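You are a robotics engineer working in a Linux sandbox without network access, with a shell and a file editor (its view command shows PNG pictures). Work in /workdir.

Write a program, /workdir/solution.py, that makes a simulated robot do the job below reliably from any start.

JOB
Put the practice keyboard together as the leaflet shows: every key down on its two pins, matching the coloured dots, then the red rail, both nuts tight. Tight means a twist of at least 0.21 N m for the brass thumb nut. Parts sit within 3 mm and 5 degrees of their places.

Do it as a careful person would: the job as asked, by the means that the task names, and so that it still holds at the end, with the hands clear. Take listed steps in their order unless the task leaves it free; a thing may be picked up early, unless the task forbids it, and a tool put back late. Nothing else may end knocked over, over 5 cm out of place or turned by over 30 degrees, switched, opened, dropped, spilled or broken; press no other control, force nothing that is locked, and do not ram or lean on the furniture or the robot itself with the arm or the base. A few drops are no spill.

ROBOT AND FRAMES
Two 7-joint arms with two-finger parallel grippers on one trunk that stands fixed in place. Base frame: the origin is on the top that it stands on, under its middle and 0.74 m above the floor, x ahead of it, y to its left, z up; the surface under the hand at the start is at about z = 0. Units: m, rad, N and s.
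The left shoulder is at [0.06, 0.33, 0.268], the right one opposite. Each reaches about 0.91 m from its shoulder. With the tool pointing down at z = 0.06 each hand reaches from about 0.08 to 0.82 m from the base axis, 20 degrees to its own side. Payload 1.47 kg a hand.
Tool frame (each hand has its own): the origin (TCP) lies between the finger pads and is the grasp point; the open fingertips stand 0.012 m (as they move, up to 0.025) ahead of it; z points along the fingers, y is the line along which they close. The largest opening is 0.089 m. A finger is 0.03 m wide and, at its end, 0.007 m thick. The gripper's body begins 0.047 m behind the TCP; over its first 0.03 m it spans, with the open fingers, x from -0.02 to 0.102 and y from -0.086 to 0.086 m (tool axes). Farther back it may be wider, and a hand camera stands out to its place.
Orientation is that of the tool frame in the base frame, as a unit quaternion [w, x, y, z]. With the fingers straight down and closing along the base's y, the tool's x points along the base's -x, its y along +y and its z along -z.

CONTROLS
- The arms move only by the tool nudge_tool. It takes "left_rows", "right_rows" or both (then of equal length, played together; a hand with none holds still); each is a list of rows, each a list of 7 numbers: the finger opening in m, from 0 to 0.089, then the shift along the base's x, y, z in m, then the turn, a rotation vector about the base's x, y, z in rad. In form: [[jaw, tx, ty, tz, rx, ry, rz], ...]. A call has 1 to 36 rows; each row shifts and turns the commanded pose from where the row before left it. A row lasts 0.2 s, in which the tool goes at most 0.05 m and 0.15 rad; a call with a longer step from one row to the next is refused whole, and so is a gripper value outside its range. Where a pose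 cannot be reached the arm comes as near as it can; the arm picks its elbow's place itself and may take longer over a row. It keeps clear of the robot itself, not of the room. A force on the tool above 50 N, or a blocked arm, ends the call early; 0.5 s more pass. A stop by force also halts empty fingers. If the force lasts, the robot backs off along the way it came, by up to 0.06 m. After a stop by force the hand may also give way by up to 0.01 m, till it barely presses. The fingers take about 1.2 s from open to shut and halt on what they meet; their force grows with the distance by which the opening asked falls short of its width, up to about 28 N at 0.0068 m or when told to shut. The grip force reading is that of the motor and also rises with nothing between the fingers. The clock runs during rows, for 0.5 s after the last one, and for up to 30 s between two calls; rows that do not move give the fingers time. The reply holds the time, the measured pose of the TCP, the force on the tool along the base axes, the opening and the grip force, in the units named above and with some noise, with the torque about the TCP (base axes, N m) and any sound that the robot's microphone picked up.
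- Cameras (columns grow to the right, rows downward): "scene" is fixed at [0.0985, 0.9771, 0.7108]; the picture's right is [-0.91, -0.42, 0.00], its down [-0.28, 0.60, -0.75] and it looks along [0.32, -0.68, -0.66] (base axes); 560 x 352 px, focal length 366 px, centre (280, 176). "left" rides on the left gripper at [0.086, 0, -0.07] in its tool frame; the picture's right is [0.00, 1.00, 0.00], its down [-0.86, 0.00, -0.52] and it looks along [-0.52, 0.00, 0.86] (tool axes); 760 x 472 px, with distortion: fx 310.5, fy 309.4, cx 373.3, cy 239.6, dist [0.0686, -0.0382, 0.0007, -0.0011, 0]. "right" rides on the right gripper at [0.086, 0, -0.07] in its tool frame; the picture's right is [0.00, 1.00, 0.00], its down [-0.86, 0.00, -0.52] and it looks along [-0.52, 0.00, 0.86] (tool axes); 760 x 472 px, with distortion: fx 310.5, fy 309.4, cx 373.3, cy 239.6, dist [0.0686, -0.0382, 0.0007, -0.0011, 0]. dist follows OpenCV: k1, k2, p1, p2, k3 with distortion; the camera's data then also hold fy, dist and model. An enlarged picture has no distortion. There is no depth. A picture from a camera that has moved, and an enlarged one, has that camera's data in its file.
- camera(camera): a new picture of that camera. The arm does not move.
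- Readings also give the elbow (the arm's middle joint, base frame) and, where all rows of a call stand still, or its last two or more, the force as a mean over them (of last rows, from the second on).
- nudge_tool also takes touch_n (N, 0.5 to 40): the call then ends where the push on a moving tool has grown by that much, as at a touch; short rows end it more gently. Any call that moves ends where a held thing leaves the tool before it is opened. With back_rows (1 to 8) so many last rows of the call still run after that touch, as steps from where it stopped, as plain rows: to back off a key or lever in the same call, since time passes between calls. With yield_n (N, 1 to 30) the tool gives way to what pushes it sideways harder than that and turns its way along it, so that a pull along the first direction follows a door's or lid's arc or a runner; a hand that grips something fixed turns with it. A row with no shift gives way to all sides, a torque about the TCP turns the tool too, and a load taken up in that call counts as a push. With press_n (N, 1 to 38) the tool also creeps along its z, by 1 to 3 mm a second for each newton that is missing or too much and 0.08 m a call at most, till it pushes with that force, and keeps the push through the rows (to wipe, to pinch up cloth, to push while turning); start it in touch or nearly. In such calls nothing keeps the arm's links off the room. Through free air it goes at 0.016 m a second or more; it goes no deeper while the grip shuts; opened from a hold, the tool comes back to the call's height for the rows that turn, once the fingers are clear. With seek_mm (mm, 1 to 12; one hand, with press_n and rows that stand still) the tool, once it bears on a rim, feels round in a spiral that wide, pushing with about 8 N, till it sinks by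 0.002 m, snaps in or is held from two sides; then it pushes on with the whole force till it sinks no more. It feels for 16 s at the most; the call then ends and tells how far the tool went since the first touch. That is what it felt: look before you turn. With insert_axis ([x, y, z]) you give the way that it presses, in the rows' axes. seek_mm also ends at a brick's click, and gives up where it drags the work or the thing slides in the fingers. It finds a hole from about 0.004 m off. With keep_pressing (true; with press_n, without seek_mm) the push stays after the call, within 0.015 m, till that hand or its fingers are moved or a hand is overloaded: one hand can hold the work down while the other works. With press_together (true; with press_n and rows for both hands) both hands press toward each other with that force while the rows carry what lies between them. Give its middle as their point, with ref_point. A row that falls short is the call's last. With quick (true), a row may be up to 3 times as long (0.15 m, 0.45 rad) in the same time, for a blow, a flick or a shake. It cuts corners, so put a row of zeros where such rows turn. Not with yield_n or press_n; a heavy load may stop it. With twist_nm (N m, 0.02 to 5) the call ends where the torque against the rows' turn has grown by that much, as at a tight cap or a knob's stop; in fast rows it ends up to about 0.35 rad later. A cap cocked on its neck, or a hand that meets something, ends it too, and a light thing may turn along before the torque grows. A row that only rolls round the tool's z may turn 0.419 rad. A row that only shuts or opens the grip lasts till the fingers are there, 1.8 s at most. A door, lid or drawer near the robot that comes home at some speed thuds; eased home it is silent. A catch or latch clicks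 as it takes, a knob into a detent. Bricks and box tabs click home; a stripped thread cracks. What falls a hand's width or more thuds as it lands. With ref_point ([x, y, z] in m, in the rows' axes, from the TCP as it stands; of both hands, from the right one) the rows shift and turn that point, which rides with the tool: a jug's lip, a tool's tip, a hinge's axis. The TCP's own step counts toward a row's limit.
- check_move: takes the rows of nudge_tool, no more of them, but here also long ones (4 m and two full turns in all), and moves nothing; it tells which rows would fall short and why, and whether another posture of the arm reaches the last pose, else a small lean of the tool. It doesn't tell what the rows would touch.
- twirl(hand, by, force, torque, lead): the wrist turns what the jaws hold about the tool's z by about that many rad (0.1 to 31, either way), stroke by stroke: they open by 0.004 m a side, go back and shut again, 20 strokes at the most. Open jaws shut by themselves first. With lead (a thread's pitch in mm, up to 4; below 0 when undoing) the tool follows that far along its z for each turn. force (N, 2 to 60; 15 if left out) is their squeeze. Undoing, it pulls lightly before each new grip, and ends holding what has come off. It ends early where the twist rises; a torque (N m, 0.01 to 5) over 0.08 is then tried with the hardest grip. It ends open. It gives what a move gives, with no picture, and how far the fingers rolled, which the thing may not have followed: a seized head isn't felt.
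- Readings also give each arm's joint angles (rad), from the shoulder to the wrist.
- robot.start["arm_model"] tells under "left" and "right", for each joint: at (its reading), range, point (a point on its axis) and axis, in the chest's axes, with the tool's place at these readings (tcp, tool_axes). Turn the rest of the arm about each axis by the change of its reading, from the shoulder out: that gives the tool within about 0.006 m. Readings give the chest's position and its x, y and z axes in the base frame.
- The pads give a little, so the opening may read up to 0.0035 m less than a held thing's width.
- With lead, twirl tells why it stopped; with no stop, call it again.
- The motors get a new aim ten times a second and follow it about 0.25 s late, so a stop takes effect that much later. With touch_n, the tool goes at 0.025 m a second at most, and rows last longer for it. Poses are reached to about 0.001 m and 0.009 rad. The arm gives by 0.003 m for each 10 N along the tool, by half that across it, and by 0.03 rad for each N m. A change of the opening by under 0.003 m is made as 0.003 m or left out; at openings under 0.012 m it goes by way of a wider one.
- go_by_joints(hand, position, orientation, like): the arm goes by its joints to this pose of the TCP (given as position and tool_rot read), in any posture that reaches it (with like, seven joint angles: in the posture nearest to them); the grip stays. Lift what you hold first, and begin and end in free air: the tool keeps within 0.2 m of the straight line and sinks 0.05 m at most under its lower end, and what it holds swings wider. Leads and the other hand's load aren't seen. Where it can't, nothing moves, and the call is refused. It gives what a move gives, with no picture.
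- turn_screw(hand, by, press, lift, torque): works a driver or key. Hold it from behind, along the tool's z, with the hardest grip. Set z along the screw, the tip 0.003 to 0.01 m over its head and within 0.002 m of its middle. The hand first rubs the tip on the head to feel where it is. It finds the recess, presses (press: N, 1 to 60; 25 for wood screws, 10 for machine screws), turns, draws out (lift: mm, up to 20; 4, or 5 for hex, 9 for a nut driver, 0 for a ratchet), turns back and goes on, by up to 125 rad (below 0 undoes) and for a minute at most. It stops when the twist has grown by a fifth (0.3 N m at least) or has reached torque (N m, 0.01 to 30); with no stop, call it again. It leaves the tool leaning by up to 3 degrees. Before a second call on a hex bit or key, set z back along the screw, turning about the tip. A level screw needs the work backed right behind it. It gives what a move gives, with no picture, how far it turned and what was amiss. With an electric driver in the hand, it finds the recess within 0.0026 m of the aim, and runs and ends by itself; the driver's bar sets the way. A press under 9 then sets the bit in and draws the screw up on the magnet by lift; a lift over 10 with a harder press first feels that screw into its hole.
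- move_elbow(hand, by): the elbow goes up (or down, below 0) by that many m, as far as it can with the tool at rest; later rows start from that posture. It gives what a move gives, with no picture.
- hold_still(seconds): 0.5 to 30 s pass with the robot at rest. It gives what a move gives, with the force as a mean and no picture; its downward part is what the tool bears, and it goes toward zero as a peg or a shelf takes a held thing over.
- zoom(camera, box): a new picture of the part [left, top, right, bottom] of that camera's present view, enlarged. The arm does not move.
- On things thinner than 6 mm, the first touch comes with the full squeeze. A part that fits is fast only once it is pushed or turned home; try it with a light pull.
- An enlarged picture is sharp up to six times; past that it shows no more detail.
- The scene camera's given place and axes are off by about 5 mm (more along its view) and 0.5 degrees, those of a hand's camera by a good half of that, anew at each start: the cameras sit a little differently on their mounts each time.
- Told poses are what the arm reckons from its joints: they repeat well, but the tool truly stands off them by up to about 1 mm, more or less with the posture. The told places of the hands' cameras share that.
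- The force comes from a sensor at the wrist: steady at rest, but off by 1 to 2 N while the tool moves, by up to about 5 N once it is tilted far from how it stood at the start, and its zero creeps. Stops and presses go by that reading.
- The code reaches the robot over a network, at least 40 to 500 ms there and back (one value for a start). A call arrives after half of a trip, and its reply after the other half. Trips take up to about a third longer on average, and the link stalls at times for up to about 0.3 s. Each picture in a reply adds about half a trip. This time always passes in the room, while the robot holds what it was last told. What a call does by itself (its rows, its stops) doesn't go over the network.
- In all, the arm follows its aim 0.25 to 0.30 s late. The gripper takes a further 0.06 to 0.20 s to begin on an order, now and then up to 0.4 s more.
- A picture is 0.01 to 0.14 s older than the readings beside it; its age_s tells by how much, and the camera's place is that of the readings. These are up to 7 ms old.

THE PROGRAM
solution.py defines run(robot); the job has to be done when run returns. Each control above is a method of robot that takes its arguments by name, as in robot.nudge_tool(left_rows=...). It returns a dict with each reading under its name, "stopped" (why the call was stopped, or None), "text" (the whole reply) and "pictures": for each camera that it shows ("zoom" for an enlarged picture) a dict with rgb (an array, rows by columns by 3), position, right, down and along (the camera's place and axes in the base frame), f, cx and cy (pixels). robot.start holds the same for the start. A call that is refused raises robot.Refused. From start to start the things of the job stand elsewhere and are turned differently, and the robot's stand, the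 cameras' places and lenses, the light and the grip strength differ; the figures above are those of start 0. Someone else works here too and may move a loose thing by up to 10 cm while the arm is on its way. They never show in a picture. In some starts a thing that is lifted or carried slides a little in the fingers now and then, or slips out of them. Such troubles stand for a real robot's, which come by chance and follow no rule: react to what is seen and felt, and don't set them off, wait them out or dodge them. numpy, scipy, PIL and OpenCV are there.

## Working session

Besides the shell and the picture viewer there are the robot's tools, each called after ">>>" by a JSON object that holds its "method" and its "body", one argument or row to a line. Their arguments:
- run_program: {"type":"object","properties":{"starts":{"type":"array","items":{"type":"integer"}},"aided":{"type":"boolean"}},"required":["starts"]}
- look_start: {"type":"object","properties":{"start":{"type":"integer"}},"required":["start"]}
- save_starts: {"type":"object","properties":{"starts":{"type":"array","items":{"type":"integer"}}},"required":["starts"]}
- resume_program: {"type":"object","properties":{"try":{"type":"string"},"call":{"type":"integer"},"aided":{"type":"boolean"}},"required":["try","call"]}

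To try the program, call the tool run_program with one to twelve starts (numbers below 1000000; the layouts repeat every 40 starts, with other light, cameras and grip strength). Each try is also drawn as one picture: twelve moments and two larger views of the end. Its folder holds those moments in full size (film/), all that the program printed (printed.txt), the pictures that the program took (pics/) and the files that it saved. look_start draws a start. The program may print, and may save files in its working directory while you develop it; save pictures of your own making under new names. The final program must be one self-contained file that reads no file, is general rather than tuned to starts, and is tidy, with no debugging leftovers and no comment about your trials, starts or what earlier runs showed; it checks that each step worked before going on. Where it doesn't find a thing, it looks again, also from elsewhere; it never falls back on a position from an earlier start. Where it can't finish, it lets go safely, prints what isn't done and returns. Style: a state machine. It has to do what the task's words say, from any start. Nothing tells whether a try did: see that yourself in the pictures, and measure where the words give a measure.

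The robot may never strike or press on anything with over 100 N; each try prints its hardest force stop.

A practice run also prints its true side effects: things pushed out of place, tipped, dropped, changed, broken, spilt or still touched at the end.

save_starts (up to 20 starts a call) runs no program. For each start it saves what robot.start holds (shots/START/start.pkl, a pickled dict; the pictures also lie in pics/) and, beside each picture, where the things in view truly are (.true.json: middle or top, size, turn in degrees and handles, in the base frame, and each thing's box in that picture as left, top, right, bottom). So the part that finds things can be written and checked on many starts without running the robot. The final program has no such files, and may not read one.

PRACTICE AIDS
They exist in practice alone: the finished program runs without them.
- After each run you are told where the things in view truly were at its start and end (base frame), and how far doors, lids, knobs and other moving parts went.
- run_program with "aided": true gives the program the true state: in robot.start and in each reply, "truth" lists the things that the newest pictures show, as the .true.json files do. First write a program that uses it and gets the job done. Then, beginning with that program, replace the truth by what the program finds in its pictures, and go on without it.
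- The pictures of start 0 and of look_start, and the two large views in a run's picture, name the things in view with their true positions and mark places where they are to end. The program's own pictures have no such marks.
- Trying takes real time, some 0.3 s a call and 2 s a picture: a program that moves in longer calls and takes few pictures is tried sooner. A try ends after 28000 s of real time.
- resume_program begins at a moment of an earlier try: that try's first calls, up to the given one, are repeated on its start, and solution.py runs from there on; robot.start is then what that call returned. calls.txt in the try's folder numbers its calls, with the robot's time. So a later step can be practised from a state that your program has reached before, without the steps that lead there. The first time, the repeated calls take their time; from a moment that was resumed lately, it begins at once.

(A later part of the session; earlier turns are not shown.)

```bash
cd /workdir; ls; wc -l src/*.py
```

```text
dev.py
e1.py
ed.py
geo.py
hs.py
lay.py
log.txt
m1.py
m2.pkl
m2.py
m3.py
m4.py
m5.py
mkresume.py
mont.py
pics
runs
shots
solution.py
src
src_025
src_028
src_030
src_034
src_036
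start0
summ.py
t1.py
t10.py
t11.py
t12.py
t13.py
t14.py
t15.py
t16.py
t17.py
t18.py
t19.py
t2.py
t20.py
t21.py
t22.py
t23.py
t24.py
t25.py
t26.py
t27.py
t28.py
t29.py
t3.py
t30.py
t31.py
t32.py
t33.py
t33s.py
t34.py
t35.py
t36.py
t4.py
t5.py
t6.py
t7.py
t8.py
t9.py
v
x_cam.py
x_drop.py
x_dropper.py
x_key.py
x_log.py
x_map.py
x_nut.py
x_nutdrop.py
x_nutdrop_.py
x_post.py
x_prof.py
x_reach.py
x_step.py
x_tmp.py
x_under.py
x_wig.py
xdbg.py
xlib.py
   90 src/a_base.py
  264 src/b_shapes.py
  430 src/c_vision.py
  242 src/d_arm.py
  245 src/e_job.py
  695 src/f_machine.py
 1966 total
```

```bash
cd /workdir; cat src/d_arm.py
```

```text
# ---------------------------------------------------------------- moving

OPEN = 0.089
TOUCH, FIRM = 4.0, 3.0  # N: a rise that counts as a touch, and a reading that is more than noise
ROW_SHIFT, ROW_TURN, MOST_ROWS = 0.048, 0.145, 36
LEAST_WRIST = -0.6      # the wrist's turn from the arm's bearing lies within one circle from here
ARM_LENGTH, WRIST_HEIGHT, WRIST_OFFSET = 0.632, 0.247, 0.076    # shoulder to wrist; wrist above and beside the TCP
CAMERA_PLACE = np.array([-0.086, 0, 0.07])
HAND_OUTLINE = MM * np.vstack([grid((-105, 40), (-50, 50), 50), grid(0, (-86, 86), 50), grid(0, 0, -25),
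                               ring(50, 130), ring(65, 230)])
USUAL_JOINTS = [0.6, -0.6, -0.2, 2.3, -0.1, 1.4]    # all but the last
HIGH = 0.37             # above everything on the table
POST_RADIUS = 0.095     # kept round the arms' bases and the trunk
FAR_LIMIT = 0.52        # beyond this x, the hand goes no farther out than a move's ends lie


def camera_over(place, yaw, tilt):
    """The hand pose that puts the camera at a place; a tilt of 0.54 looks straight down."""
    return pose(place, yaw, tilt) @ pose(-CAMERA_PLACE)


def backed(hand, distance):
    return hand @ pose((0, 0, distance))


def leant(hand, roll):
    """A hand pose, rolled sideways about its fingertips."""
    return backed(backed(hand, -0.021) @ pose(roll=roll), 0.021)


def step_between(a, b):
    return np.r_[b[:3, 3] - a[:3, 3], Rotation.from_matrix(b[:3, :3] @ a[:3, :3].T).as_rotvec()]


def stepped(start, step):
    out = twist(step)
    out[:3, :3], out[:3, 3] = out[:3, :3] @ start[:3, :3], start[:3, 3] + step[:3]
    return out


def line(start, end, pace=ROW_SHIFT):
    """Poses straight from one to another, a row and `pace` apart at most."""
    step = step_between(start, end)
    count = int(max(np.linalg.norm(step[:3]) / pace, np.linalg.norm(step[3:]) / (ROW_TURN + 0.004))) + 1
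    return [stepped(start, step * k / count) for k in range(1, count + 1)]


class Halted(Exception):
    """A move through free air did not get to its end."""


class Arm:
    """One arm with its gripper and camera. `aim` is the hand pose last commanded."""

    def __init__(self, robot, name):
        self.robot, self.name, self.reply = robot, name, robot.start
        self.side = 1 if name == "left" else -1
        shoulders = {hand: np.add(model["point"][0], robot.start["chest position"])[:2]
                     for hand, model in robot.start["arm_model"].items() if hand in ("left", "right")}
        self.shoulder, self.shoulder_height = shoulders[name], robot.start["chest position"][2]
        self.posts = np.array([*shoulders.values(), robot.start["chest position"][:2]])
        self.aim, self.jaw = self.hand, OPEN
        self.mount_error, self.calibrated = np.zeros(6), False

    def reading(self, name):
        return np.array(self.reply[f"{self.name}_{name}"], float)

    @property
    def hand(self):
        tool = np.eye(4)
        tool[:3, :3] = Rotation.from_quat(np.roll(self.reading("tool_rot"), -1)).as_matrix()
        tool[:3, 3] = self.reading("position")
        return tool @ TOOL_TO_HAND

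    @property
    def opening(self):
        return float(self.reading("gripper_width"))

    def look(self):
        picture = self.robot.camera(camera=self.name)["pictures"][self.name]
        return View(picture, self.hand, self.opening, self.mount_error)

    def rows(self, poses):
        return [[self.jaw, *map(float, step_between(a, b))] for a, b in zip([self.aim, *poses], poses)]

    def follow(self, poses, **options):
        """Goes through hand poses, a row each; tells whether the hand got to the last."""
        rows = self.rows([each for a, b in zip([self.aim, *poses], [*poses, poses[-1]]) for each in line(a, b, 0.0495)])
        for first in range(0, len(rows), MOST_ROWS):
            self.reply = self.robot.nudge_tool(**{f"{self.name}_rows": rows[first:first + MOST_ROWS]}, **options)
            cut_short = bool(self.reply["stopped"]) or "out of reach" in self.reply["text"]
            if cut_short:
                break
        miss = step_between(poses[-1], self.hand)
        arrived = not self.reply["stopped"] and np.linalg.norm(miss[:3]) < 0.003 and np.linalg.norm(miss[3:]) < 0.03
        if not cut_short and np.linalg.norm(self.reading("force")) > FIRM:
            self.aim = poses[-1]        # the arm gives under a push, and springs back after it
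        else:
            self.aim = stepped(poses[-1], 0.25 * miss) if arrived and not cut_short else self.hand
        return arrived

    def grip(self, opening):
        self.jaw = float(opening)
        self.follow([self.aim])

    def move(self, target, pace=ROW_SHIFT):
        if not self.follow(line(self.aim, target, pace)):
            raise Halted

    def feel(self, target, pace=0.0025, force=TOUCH):
        """Goes slowly toward a pose till something is touched; returns by how much it fell short."""
        way = line(self.aim, target, pace)
        self.follow(way[:-6][1::2] + way[-6:], touch_n=force)
        return np.linalg.norm(self.hand[:3, 3] - target[:3, 3])

    def stir(self, goal):
        """Presses the held part on the tip that it bears on, and goes round in widening circles till it sinks to a pose."""
        for radius in (0.8, 1.4, 2.0, 2.6, 3.2):
            if self.hand[2, 3] - goal[2, 3] > 0.0025:
                middle = raised(goal, self.aim[2, 3] - goal[2, 3])
                self.follow([pose(MM * point) @ middle for point in ring(radius, 0, 12)[[*range(12), 0]]] + [middle], press_n=4)
                self.aim = raised(goal, self.hand[2, 3] - goal[2, 3])

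    def withdraw(self, distance=0.04):
        self.move(self.drawn_in(backed(self.aim, distance)), 0.015)

    def rise_to(self, height, pace=ROW_SHIFT):
        if self.aim[2, 3] < height - 0.003:
            self.move(self.drawn_in(raised(self.aim, height - self.aim[2, 3])), pace)

    def wound_up(self, slack=1.3):
        """Whether the shoulder or the wrist has turned far from its usual posture over many moves."""
        shoulder, _, upper_arm, _, forearm = self.reading("joint angles")[:5]
        return max(abs(shoulder - USUAL_JOINTS[0]), abs(upper_arm) + 0.15, abs(forearm)) > slack

    def unwind(self, load=()):
        """Takes the arm back to its usual posture, if it has wound up."""
        if not self.wound_up():
            return
        wrist = np.clip(self.polar(self.aim)[2], 0.5, 5)
        usual = self.from_polar((0.29, -0.3 * self.side, wrist, HIGH, 0, 0))
        self.follow(line(self.aim, self.drawn_in(raised(self.aim, max(HIGH - 0.1 - self.aim[2, 3], 0)))))
        self.follow(self.route(usual, load))
        turn = np.roll(Rotation.from_matrix((usual @ TOOL_TO_HAND)[:3, :3]).as_quat(), 1)
        self.reply = self.robot.go_by_joints(hand=self.name, position=usual[:3, 3].tolist(), orientation=turn.tolist(),
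                                             like=[*USUAL_JOINTS, float(wrist - np.pi)])
        self.aim = self.hand

    def polar(self, hand):
        """A hand pose as reach and bearing from the shoulder, wrist turn, height, pitch and roll."""
        away = hand[:2, 3] - self.shoulder
        bearing = np.arctan2(away[1], away[0])
        yaw, pitch, roll = Rotation.from_matrix(hand[:3, :3]).as_euler("ZYX")
        wrist = (self.side * (yaw - bearing) - LEAST_WRIST) % (2 * np.pi) + LEAST_WRIST
        return np.array([np.linalg.norm(away), bearing, wrist, hand[2, 3], pitch, roll])

    def from_polar(self, polar):
        reach, bearing, wrist, height, pitch, roll = polar
        place = self.shoulder + reach * np.array([np.cos(bearing), np.sin(bearing)])
        return pose((*place, height), bearing + self.side * wrist, pitch, roll)

    def strain(self, hand, shifts=(0, 0, 0)):
        """How near the wrist comes to its stop or to being straight at a hand pose, or at shifted copies of it."""
        away = (hand[:3, 3] + shifts)[..., :2] - self.shoulder
        wrist = (self.side * (heading(hand) - np.arctan2(away[..., 1], away[..., 0])) - LEAST_WRIST) % (2 * np.pi)
        return np.maximum(np.abs(wrist - 3.3) - 2.5, 0) + np.maximum(-unit(away) @ hand[:2, 2] - 0.15, 0)

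    def too_far(self, hand):
        x, y, z = apply(inverse(hand), (*self.shoulder, self.shoulder_height))
        return np.hypot(np.hypot(x, y) - WRIST_OFFSET, z - WRIST_HEIGHT) > ARM_LENGTH

    def drawn_in(self, hand):
        """A hand pose, brought as much nearer to the shoulder as the arm's length demands."""
        inward = pose((*0.004 * unit(self.shoulder - hand[:2, 3]), 0))
        for _ in range(100):
            if not self.too_far(hand):
                break
            hand = inward @ hand
        return hand

    def intrusion(self, hand, body=HAND_OUTLINE, far=1.0):
        """How deep the hand comes into the room kept round the posts, or beyond `far` along x."""
        points = apply(hand, body)
        into_post = POST_RADIUS - np.linalg.norm(points[:, None, :2] - self.posts, axis=-1).min(-1)
        beyond = (points[:, 0] - far) * (points[:, 2] < 0.3)
        return max((into_post * (points[:, 2] < 0.42)).max(), beyond.max(), 0)

    def lookout(self, place, yaw, back, height):
        """A hand pose from which the camera looks at a place on the table, as near to the wish as the room allows."""
        def candidate(turn, farther):
            tilt = 0.54 - np.arctan2(back + farther, height)
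            hand = pose((*place[:2], 0), yaw + turn) @ camera_over((-back - farther, 0, height), 0, tilt)
            reach, _, wrist = self.polar(hand)[:3]
            awkward = self.intrusion(hand, far=FAR_LIMIT + 0.02) + max(0.24 - reach, 0)
            awkward += apart(hand, self.drawn_in(hand)) + 0.02 * (wrist < 0.1 or wrist > 5.4)
            return 0.06 * abs(turn) + abs(farther) + 10 * awkward, hand

        options = itertools.product(np.arange(-6, 6) * np.pi / 6, (0, 0.06, 0.12, 0.18))
        return min((candidate(*option) for option in options), key=lambda entry: entry[0])[1]

    def sweep(self, corners):
        """Hand poses, a row apart, through corners given in polar form."""
        poses = []
        for a, b in zip(corners, corners[1:]):
            reach, bearing, wrist, height, pitch, roll = b - a
            way = np.linalg.norm([reach, bearing * max(a[0], b[0]), height])
            turn = np.linalg.norm([bearing + self.side * wrist, abs(pitch) + abs(roll)])
            count = int(max(way / ROW_SHIFT, turn / ROW_TURN, abs(wrist) / (1.5 * ROW_TURN))) + 1
            poses += [self.from_polar(a + (b - a) * k / count) for k in range(1, count + 1)]
        return poses

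    def route(self, target, load=()):
        """A way to a pose that keeps the hand and its load off the robot and the far side of the table."""
        target = self.drawn_in(target)
        start, end = self.polar(self.aim), self.polar(target)
        by_joint = self.reading("joint angles")[6] + np.pi - 0.2
        start[2] = by_joint + wrap(start[2] - by_joint)
        routes = [self.sweep([start, end])]
        for x, y in itertools.product((0.26, 0.32, 0.38), np.linspace(self.aim[1, 3], target[1, 3], 4)):
            turning = []
            for hand, corner in ((self.aim, start), (target, end)):
                there = self.polar(pose((x, y, max(start[3], end[3])), heading(hand)))
                there[2] = np.clip(corner[2] + wrap(there[2] - corner[2]), LEAST_WRIST, LEAST_WRIST + 2 * np.pi)
                turning.append(there)
            if 0.22 < turning[0][0] < 0.66:
                routes.append(self.sweep([start, *turning, end]))
        body = np.vstack([HAND_OUTLINE, np.reshape(load, (-1, 3))])
        far = max(FAR_LIMIT, apply(self.aim, body)[:, 0].max(), apply(target, body)[:, 0].max())
        return min(routes, key=lambda way: len(way) + 1e5 * sum(self.intrusion(hand, body, far) ** 2 for hand in way))

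    def travel(self, target, load=()):
        if not self.follow(self.route(target, load)):
            raise Halted

    def can_reach(self, target):
        """Whether the arm gets down to a pose and up again."""
        way = self.route(raised(backed(target, 0.05), 0.08))
        way = way[(len(way) - 1) % 3::3] + [backed(target, 0.05), target, raised(target, 0.13)]
        reply = self.robot.check_move(**{f"{self.name}_rows": self.rows(way[-MOST_ROWS:])})
        return "every row is in reach" in reply
```

```bash
cd /workdir; cat src/e_job.py
```

```text
# ---------------------------------------------------------------- the job

@dataclass
class Step:
    """One line of the leaflet: a kind of part and its pose in the frame when it is in place."""
    name: str
    kind: str
    seat: np.ndarray
    fitted: bool = False


def leaflet():
    def at(x, y, z, yaw=0.0):
        return pose(np.array([x, y, z]) * MM, yaw)

    steps = [Step(f"white key {note}", note, at(WHITE_PIN_X, y, FELT_Z)) for note, y in zip(NOTES, WHITE_Y)]
    steps += [Step(f"black key {k + 1}", "black", at(BLACK_PIN_X, y, FELT_Z)) for k, y in enumerate(BLACK_Y)]
    steps.append(Step("red rail", "rail", at(STUD_X, 0, CHEEK_Z, np.pi / 2)))
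    steps += [Step(f"thumb nut {k + 1}", "nut", at(STUD_X, y, CHEEK_Z + 14)) for k, y in enumerate((STUD_Y, -STUD_Y))]
    return steps


def fitting_places(kind):
    """Where along a part it is gripped to be put in its seat, the best place first.

    Keys are held behind the balance pins and clear of the studs.
    """
    if kind in ("rail", "nut"):
        return np.arange(-15, -80, -15) * MM if kind == "rail" else np.zeros(1)
    in_frame = np.array([55, 60] if kind in (NOTES[0], NOTES[-1]) else [55, 65, 75, 85])
    return (in_frame - (BLACK_PIN_X if kind == "black" else WHITE_PIN_X)) * MM


def moving_places(kind):
    """Where along a key or the rail it can be gripped just to move it."""
    ends = SHAPES[kind].corners[:, 0]
    return np.linspace(ends.min() + 0.008, ends.max() - 0.008, 18)


@dataclass
class Grasp:
    """A way to hold a part, or to push it with the shut fingers."""
    hand: np.ndarray        # in the part's own frame
    width: float
    lying: np.ndarray = None    # how the part is turned when this hand sets it down
    along: float = 0.0
    quarter: int = 0
    stroke: np.ndarray = None   # of a push, in the base frame


def side_grasp(kind, along, quarter=0, yaw=0.0, pitch=0.0):
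    """The grasp at a place along a part, from above its top or some quarter turns round its length."""
    face, skin = pose(roll=quarter * np.pi / 2), SHAPES[kind].skin[:, :3]
    section = apply(inverse(face), skin[np.abs(skin[:, 0] - along) < 0.016])
    (_, left, bottom), (_, right, top) = section.min(0), section.max(0)
    depth = {"rail": 0.009, "nut": 0.011}.get(kind, 0.008)
    tips = bottom + np.clip(top - bottom - depth, 0.003 + 0.015 * abs(np.sin(pitch)), 0.012)
    hand = backed(face @ pose((along, (left + right) / 2, tips), yaw, pitch), fingertip(right - left))
    return Grasp(hand, right - left, inverse(face), along, quarter)


def turning_grasps(nut):
    """Grasps across the wheel of a nut that lies at a pose, each with what speaks against it.

    The hand leans one way as it takes the nut and the other way as it sets it down, and so
    turns it toward upright. It may lean less toward its camera's side than away from it.
    """
    tilt, width = np.arccos(np.clip(nut[2, 2], -1, 1)), 2 * WHEEL_RADIUS * MM
    ground = apply(nut, SHAPES["nut"].skin[:, :3])[:, 2].min()
    wheel = apply(nut, (0, 0, 0.011))
    wheel[2] = max(wheel[2], ground + 0.008)
    yaws = np.arange(16) * np.pi / 8 if np.sin(tilt) < 0.3 else [np.arctan2(nut[1, 2], nut[0, 2])]
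    for yaw, (flip, back, forth), off in itertools.product(yaws, ((0, -0.52, 0.78), (np.pi, -0.78, 0.52)), range(-9, 10, 3)):
        for lean in np.linspace(back, forth, 6):
            tips = pose(wheel, yaw, lean) @ pose((-off * MM, 0, -0.0035))
            if apply(tips, grid((-0.015, 0.015), 0, 0))[:, 2].min() > ground + 0.001:
                left = max(tilt - (lean - back), 0)
                hand = inverse(nut) @ backed(tips @ pose(yaw=flip), fingertip(width))
                lying = pose(pitch=left - tilt) @ pose(yaw=-yaw) @ pose(-nut[:3, 3]) @ nut
                yield Grasp(hand, width, lying), 2 * left + 0.02 * abs(off)


def pushes(part, others):
    """Pushes that drive a hemmed-in part lengthwise, till its far end stands free of some points on other things."""
    half = np.ptp(SHAPES[part.kind].corners[:, 0]) / 2
    for way in (0, np.pi):
        track = pose((*part.middle[:2], 0), heading(part.pose) + way)
        ahead = apply(inverse(track), others)[:, :2] - (half, 0)
        free = [far for far in np.arange(0.04, 0.15, 0.01)
                if not within(ahead, (far - 0.04, -0.035), (far + 0.02, 0.035)).any()]
        stances = grid((-np.pi / 2, np.pi / 2), (0, 0.3, -0.3), np.arange(-14, 15, 7) * MM)
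        for far, (yaw, lean, aside) in itertools.product(free[:1], stances):
            tips = track @ pose((-half - 0.024, aside, 0.004 + 0.015 * abs(np.sin(lean))), yaw, lean)
            hand = inverse(part.pose) @ backed(tips, fingertip(0))
            yield Grasp(hand, 0, stroke=(far + 0.01) * track[:3, 0]), far + abs(lean) + 20 * abs(aside)


def gripper_clearance(hand, opening, points):
    """How far the gripper stays from the nearest of some points on other things."""
    inner = opening / 2 / MM
    solids = np.array([     # x from, x to, |y| from, |y| to, lowest z: pads, their backs, links, body, camera
        (-15.5, 15.5, inner, inner + 7.3, -25), (-9, 9, inner, inner + 14, -16.5), (-14, 14, inner, inner + 18, 13),
        (-9, 9, inner, inner + 26, 18), (-9, 9, inner, inner + 38, 26), (-9, 9, inner, inner + 60, 32),
        (-31, 26, 0, 52, 46), (-112, -70, 0, 25, 63)]) * MM
    x, y, z = apply(inverse(hand), points).T[:, :, None]
    outside = np.maximum.reduce([solids[:, 0] - x, x - solids[:, 1], solids[:, 2] - abs(y), abs(y) - solids[:, 3],
                                 solids[:, 4] - z])
    return float(outside.min(initial=0.05))


@dataclass
class Plan:
    """One way to move a part, to its seat or else to a free spot on the table."""
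    cost: float
    part: Sighting
    arm: Arm
    grasp: Grasp
    opening: float
    seat: np.ndarray = None     # in the frame
    roll: float = 0.0           # the hand leans away from a high neighbour; the part comes into line as it is gripped

    @property
    def hand(self):
        return leant(self.part.pose @ self.grasp.hand, self.roll)


# Camera places for the left arm, mirrored for the right: over the table (x, y, yaw),
# and about the frame's middle (x, y, z, yaw, tilt).
LOOKOUTS = [(0.42, 0.13, 0.0), (0.18, 0.09, -0.5), (0.27, 0.28, 0.0), (0.26, 0.47, 0.65), (0.33, 0.5, 1.5)]
STUDY = [(-0.02, 0, 0.27, 0, 0.5), (-0.13, 0.09, 0.27, -0.5, 0.3), (-0.14, 0, 0.22, 0, 0.05),
         (-0.13, -0.09, 0.27, 0.6, 0.3), (0, -0.08, 0.25, 1.57, 0.4), (-0.02, -0.1, 0.2, 1.57, 0),
         (0.04, -0.05, 0.29, 2.5, 0.4)]
CARRY_HEIGHT, HOVER = 0.17, 0.05
MEETING = (0.33, 0, 0.17)   # where one hand passes a part to the other
NEAREST = 0.17          # the wrist's least reach from the shoulder
WRIST = (0, 0, 0.15)

# Spreads for the fits. The pads keep a part parallel to themselves.
IN_HAND = (0.002, 0.001, 0.001, 1e-5, 0.03, 0.008)
RAIL_IN_HAND = (0.002, 0.001, 0.0005, 1e-5, 0.03, 1e-5)
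UNCALIBRATED = (0.01, 0.01, 0.005, 0.008, 0.008, 0.08)
STANDING = (0.003, 0.003, 0.0005, 0.001, 0.001, 0.01)
SEATED = (0.001, 0.0003, 0.003, 0.003, 0.03, 0.003)
ROUND_ABOUT = [pose((x * MM, y * MM, 0)) for x, y, _ in grid((-9, 0, 9), (-9, 0, 9), 0)]

BORNE_OUT = 0.15        # least share of a fallen part that the pictures have to bear out; twice that of a nut
TIGHT, JUST_TIGHT = 0.27, 0.23      # N m; the second is for fingers that slip on the knurl. The job asks for 0.21
PITCH = 0.001
GIVE = 0.00015          # m by which the arm gives sideways for each N
MOST_STROKES, MOST_VISITS = 45, 14

CELL = 0.005
TABLE_CELLS = np.stack(np.meshgrid(np.arange(0, 0.65, CELL), np.arange(-0.85, 0.9, CELL), 0, indexing="ij"), -1)[:, :, 0]
CLUTTER_HEIGHT = 0.12   # assumed for whatever else stands on the table


def alike(a, b):
    """Whether two hand poses are much the same."""
    return apart(a, b) < 0.009 and np.trace(inverse(a) @ b) > 3.993


def believable(seen):
    return seen.share > 0.7 and seen.colour > (1.25 - seen.share if seen.kind == "nut" else 0.6) and seen.count >= 25


def confirm_upright(views, part):
    """The part as the best of some pictures shows it standing on the table, if one does.

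    A fallen nut looks much the same upside down, but then the pictures disagree on its place.
    """
    middle = SHAPES[part.kind].middle
    if part.pose[2, 2] < {"rail": -1, "nut": -0.96}.get(part.kind, 0.9) or part.middle[2] > middle[2] + 0.008:
        return None
    guess = pose((*part.middle[:2], 0), heading(part.pose)) @ pose((-middle[0], -middle[1], 0))
    fits = [refit(view, part.kind, guess, reach=7 * MM) for view in views]
    fits = [seen for seen in fits if believable(seen) and seen.share > 0.7 + 0.15 * (part.astray and part.kind != "nut")]
    if part.astray and part.kind == "nut":
        gaps = [apart(a.pose, b.pose) for a, b in itertools.combinations(fits, 2)]
        if not gaps or np.median(gaps) > 1.8 * MM:
            return None
    return max(fits, key=lambda seen: seen.merit, default=None)


def on_cells(points):
    """The table's cells that lie under some points."""
    covered = np.zeros(TABLE_CELLS.shape[:2], bool)
    cells = np.rint((points - TABLE_CELLS[0, 0])[:, :2] / CELL).astype(int)
    covered[tuple(cells[((cells >= 0) & (cells < covered.shape)).all(1)].T)] = True
    return covered


def key_release(step, held):
    """A key's pose in the frame as it is let go.

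    The fingers have to stay above the neighbours, so the key is tilted nose down
    till its front pin has entered as well; it slides the rest down its pins.
    """
    black = step.kind == "black"
    beside = CHEEK_Z if step.kind in (NOTES[0], NOTES[-1]) else FELT_Z + 20
    front = ((BLACK_FRONT_X - BLACK_PIN_X) if black else (WHITE_FRONT_X - WHITE_PIN_X)) * MM
    tip = apply(inverse(held), [-0.015, 0, -fingertip(0)])
    nose = (FELT_Z + 3.5) * MM
    tilt = np.clip(((beside + 1) * MM - tip[2] - nose) / (tip[0] - front), 0, 0.1)
    return pose(step.seat[:3, 3] + (0, 0, nose - FELT_Z * MM - front * tilt), 0, -tilt)


def descent(goal, height, snags, radius, lean=0.0):
    """A part's poses on its way down to a goal, from a height above it.

    Within the ranges of height where it may snag on a tip, it creeps and circles by `radius`.
    It leans lengthwise for most of the way, so that one end meets its tip before the other.
    """
    way = []
    while height > 0:
        circling = radius and any(low < height <= high for low, high in snags)
        phase = len(way) * np.pi / 3
        circle = radius * circling * np.array([np.cos(phase), np.sin(phase), 0, 0, 0, 5.5 * np.sin(1.4 * phase)])
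        way.append(raised(goal, height) @ twist(circle) @ pose(pitch=lean * min(height / 0.012, 1)))
        creep = 0.3 * MM if circling else 4 * MM
        height = max([height - creep] + [high for _, high in snags if high < height])
    return way + [goal]


class State(Enum):
    ORIENT = auto()
    CALIBRATE = auto()
    SURVEY = auto()
    CHOOSE = auto()
    HUNT = auto()
    LOCATE = auto()
    PUSH = auto()
    GRASP = auto()
    HANDOVER = auto()
    SHIFT = auto()
    CARRY = auto()
    LOWER = auto()
    TIGHTEN = auto()
    RELEASE = auto()
    INSPECT = auto()
    RECOVER = auto()
    FINISH = auto()
```

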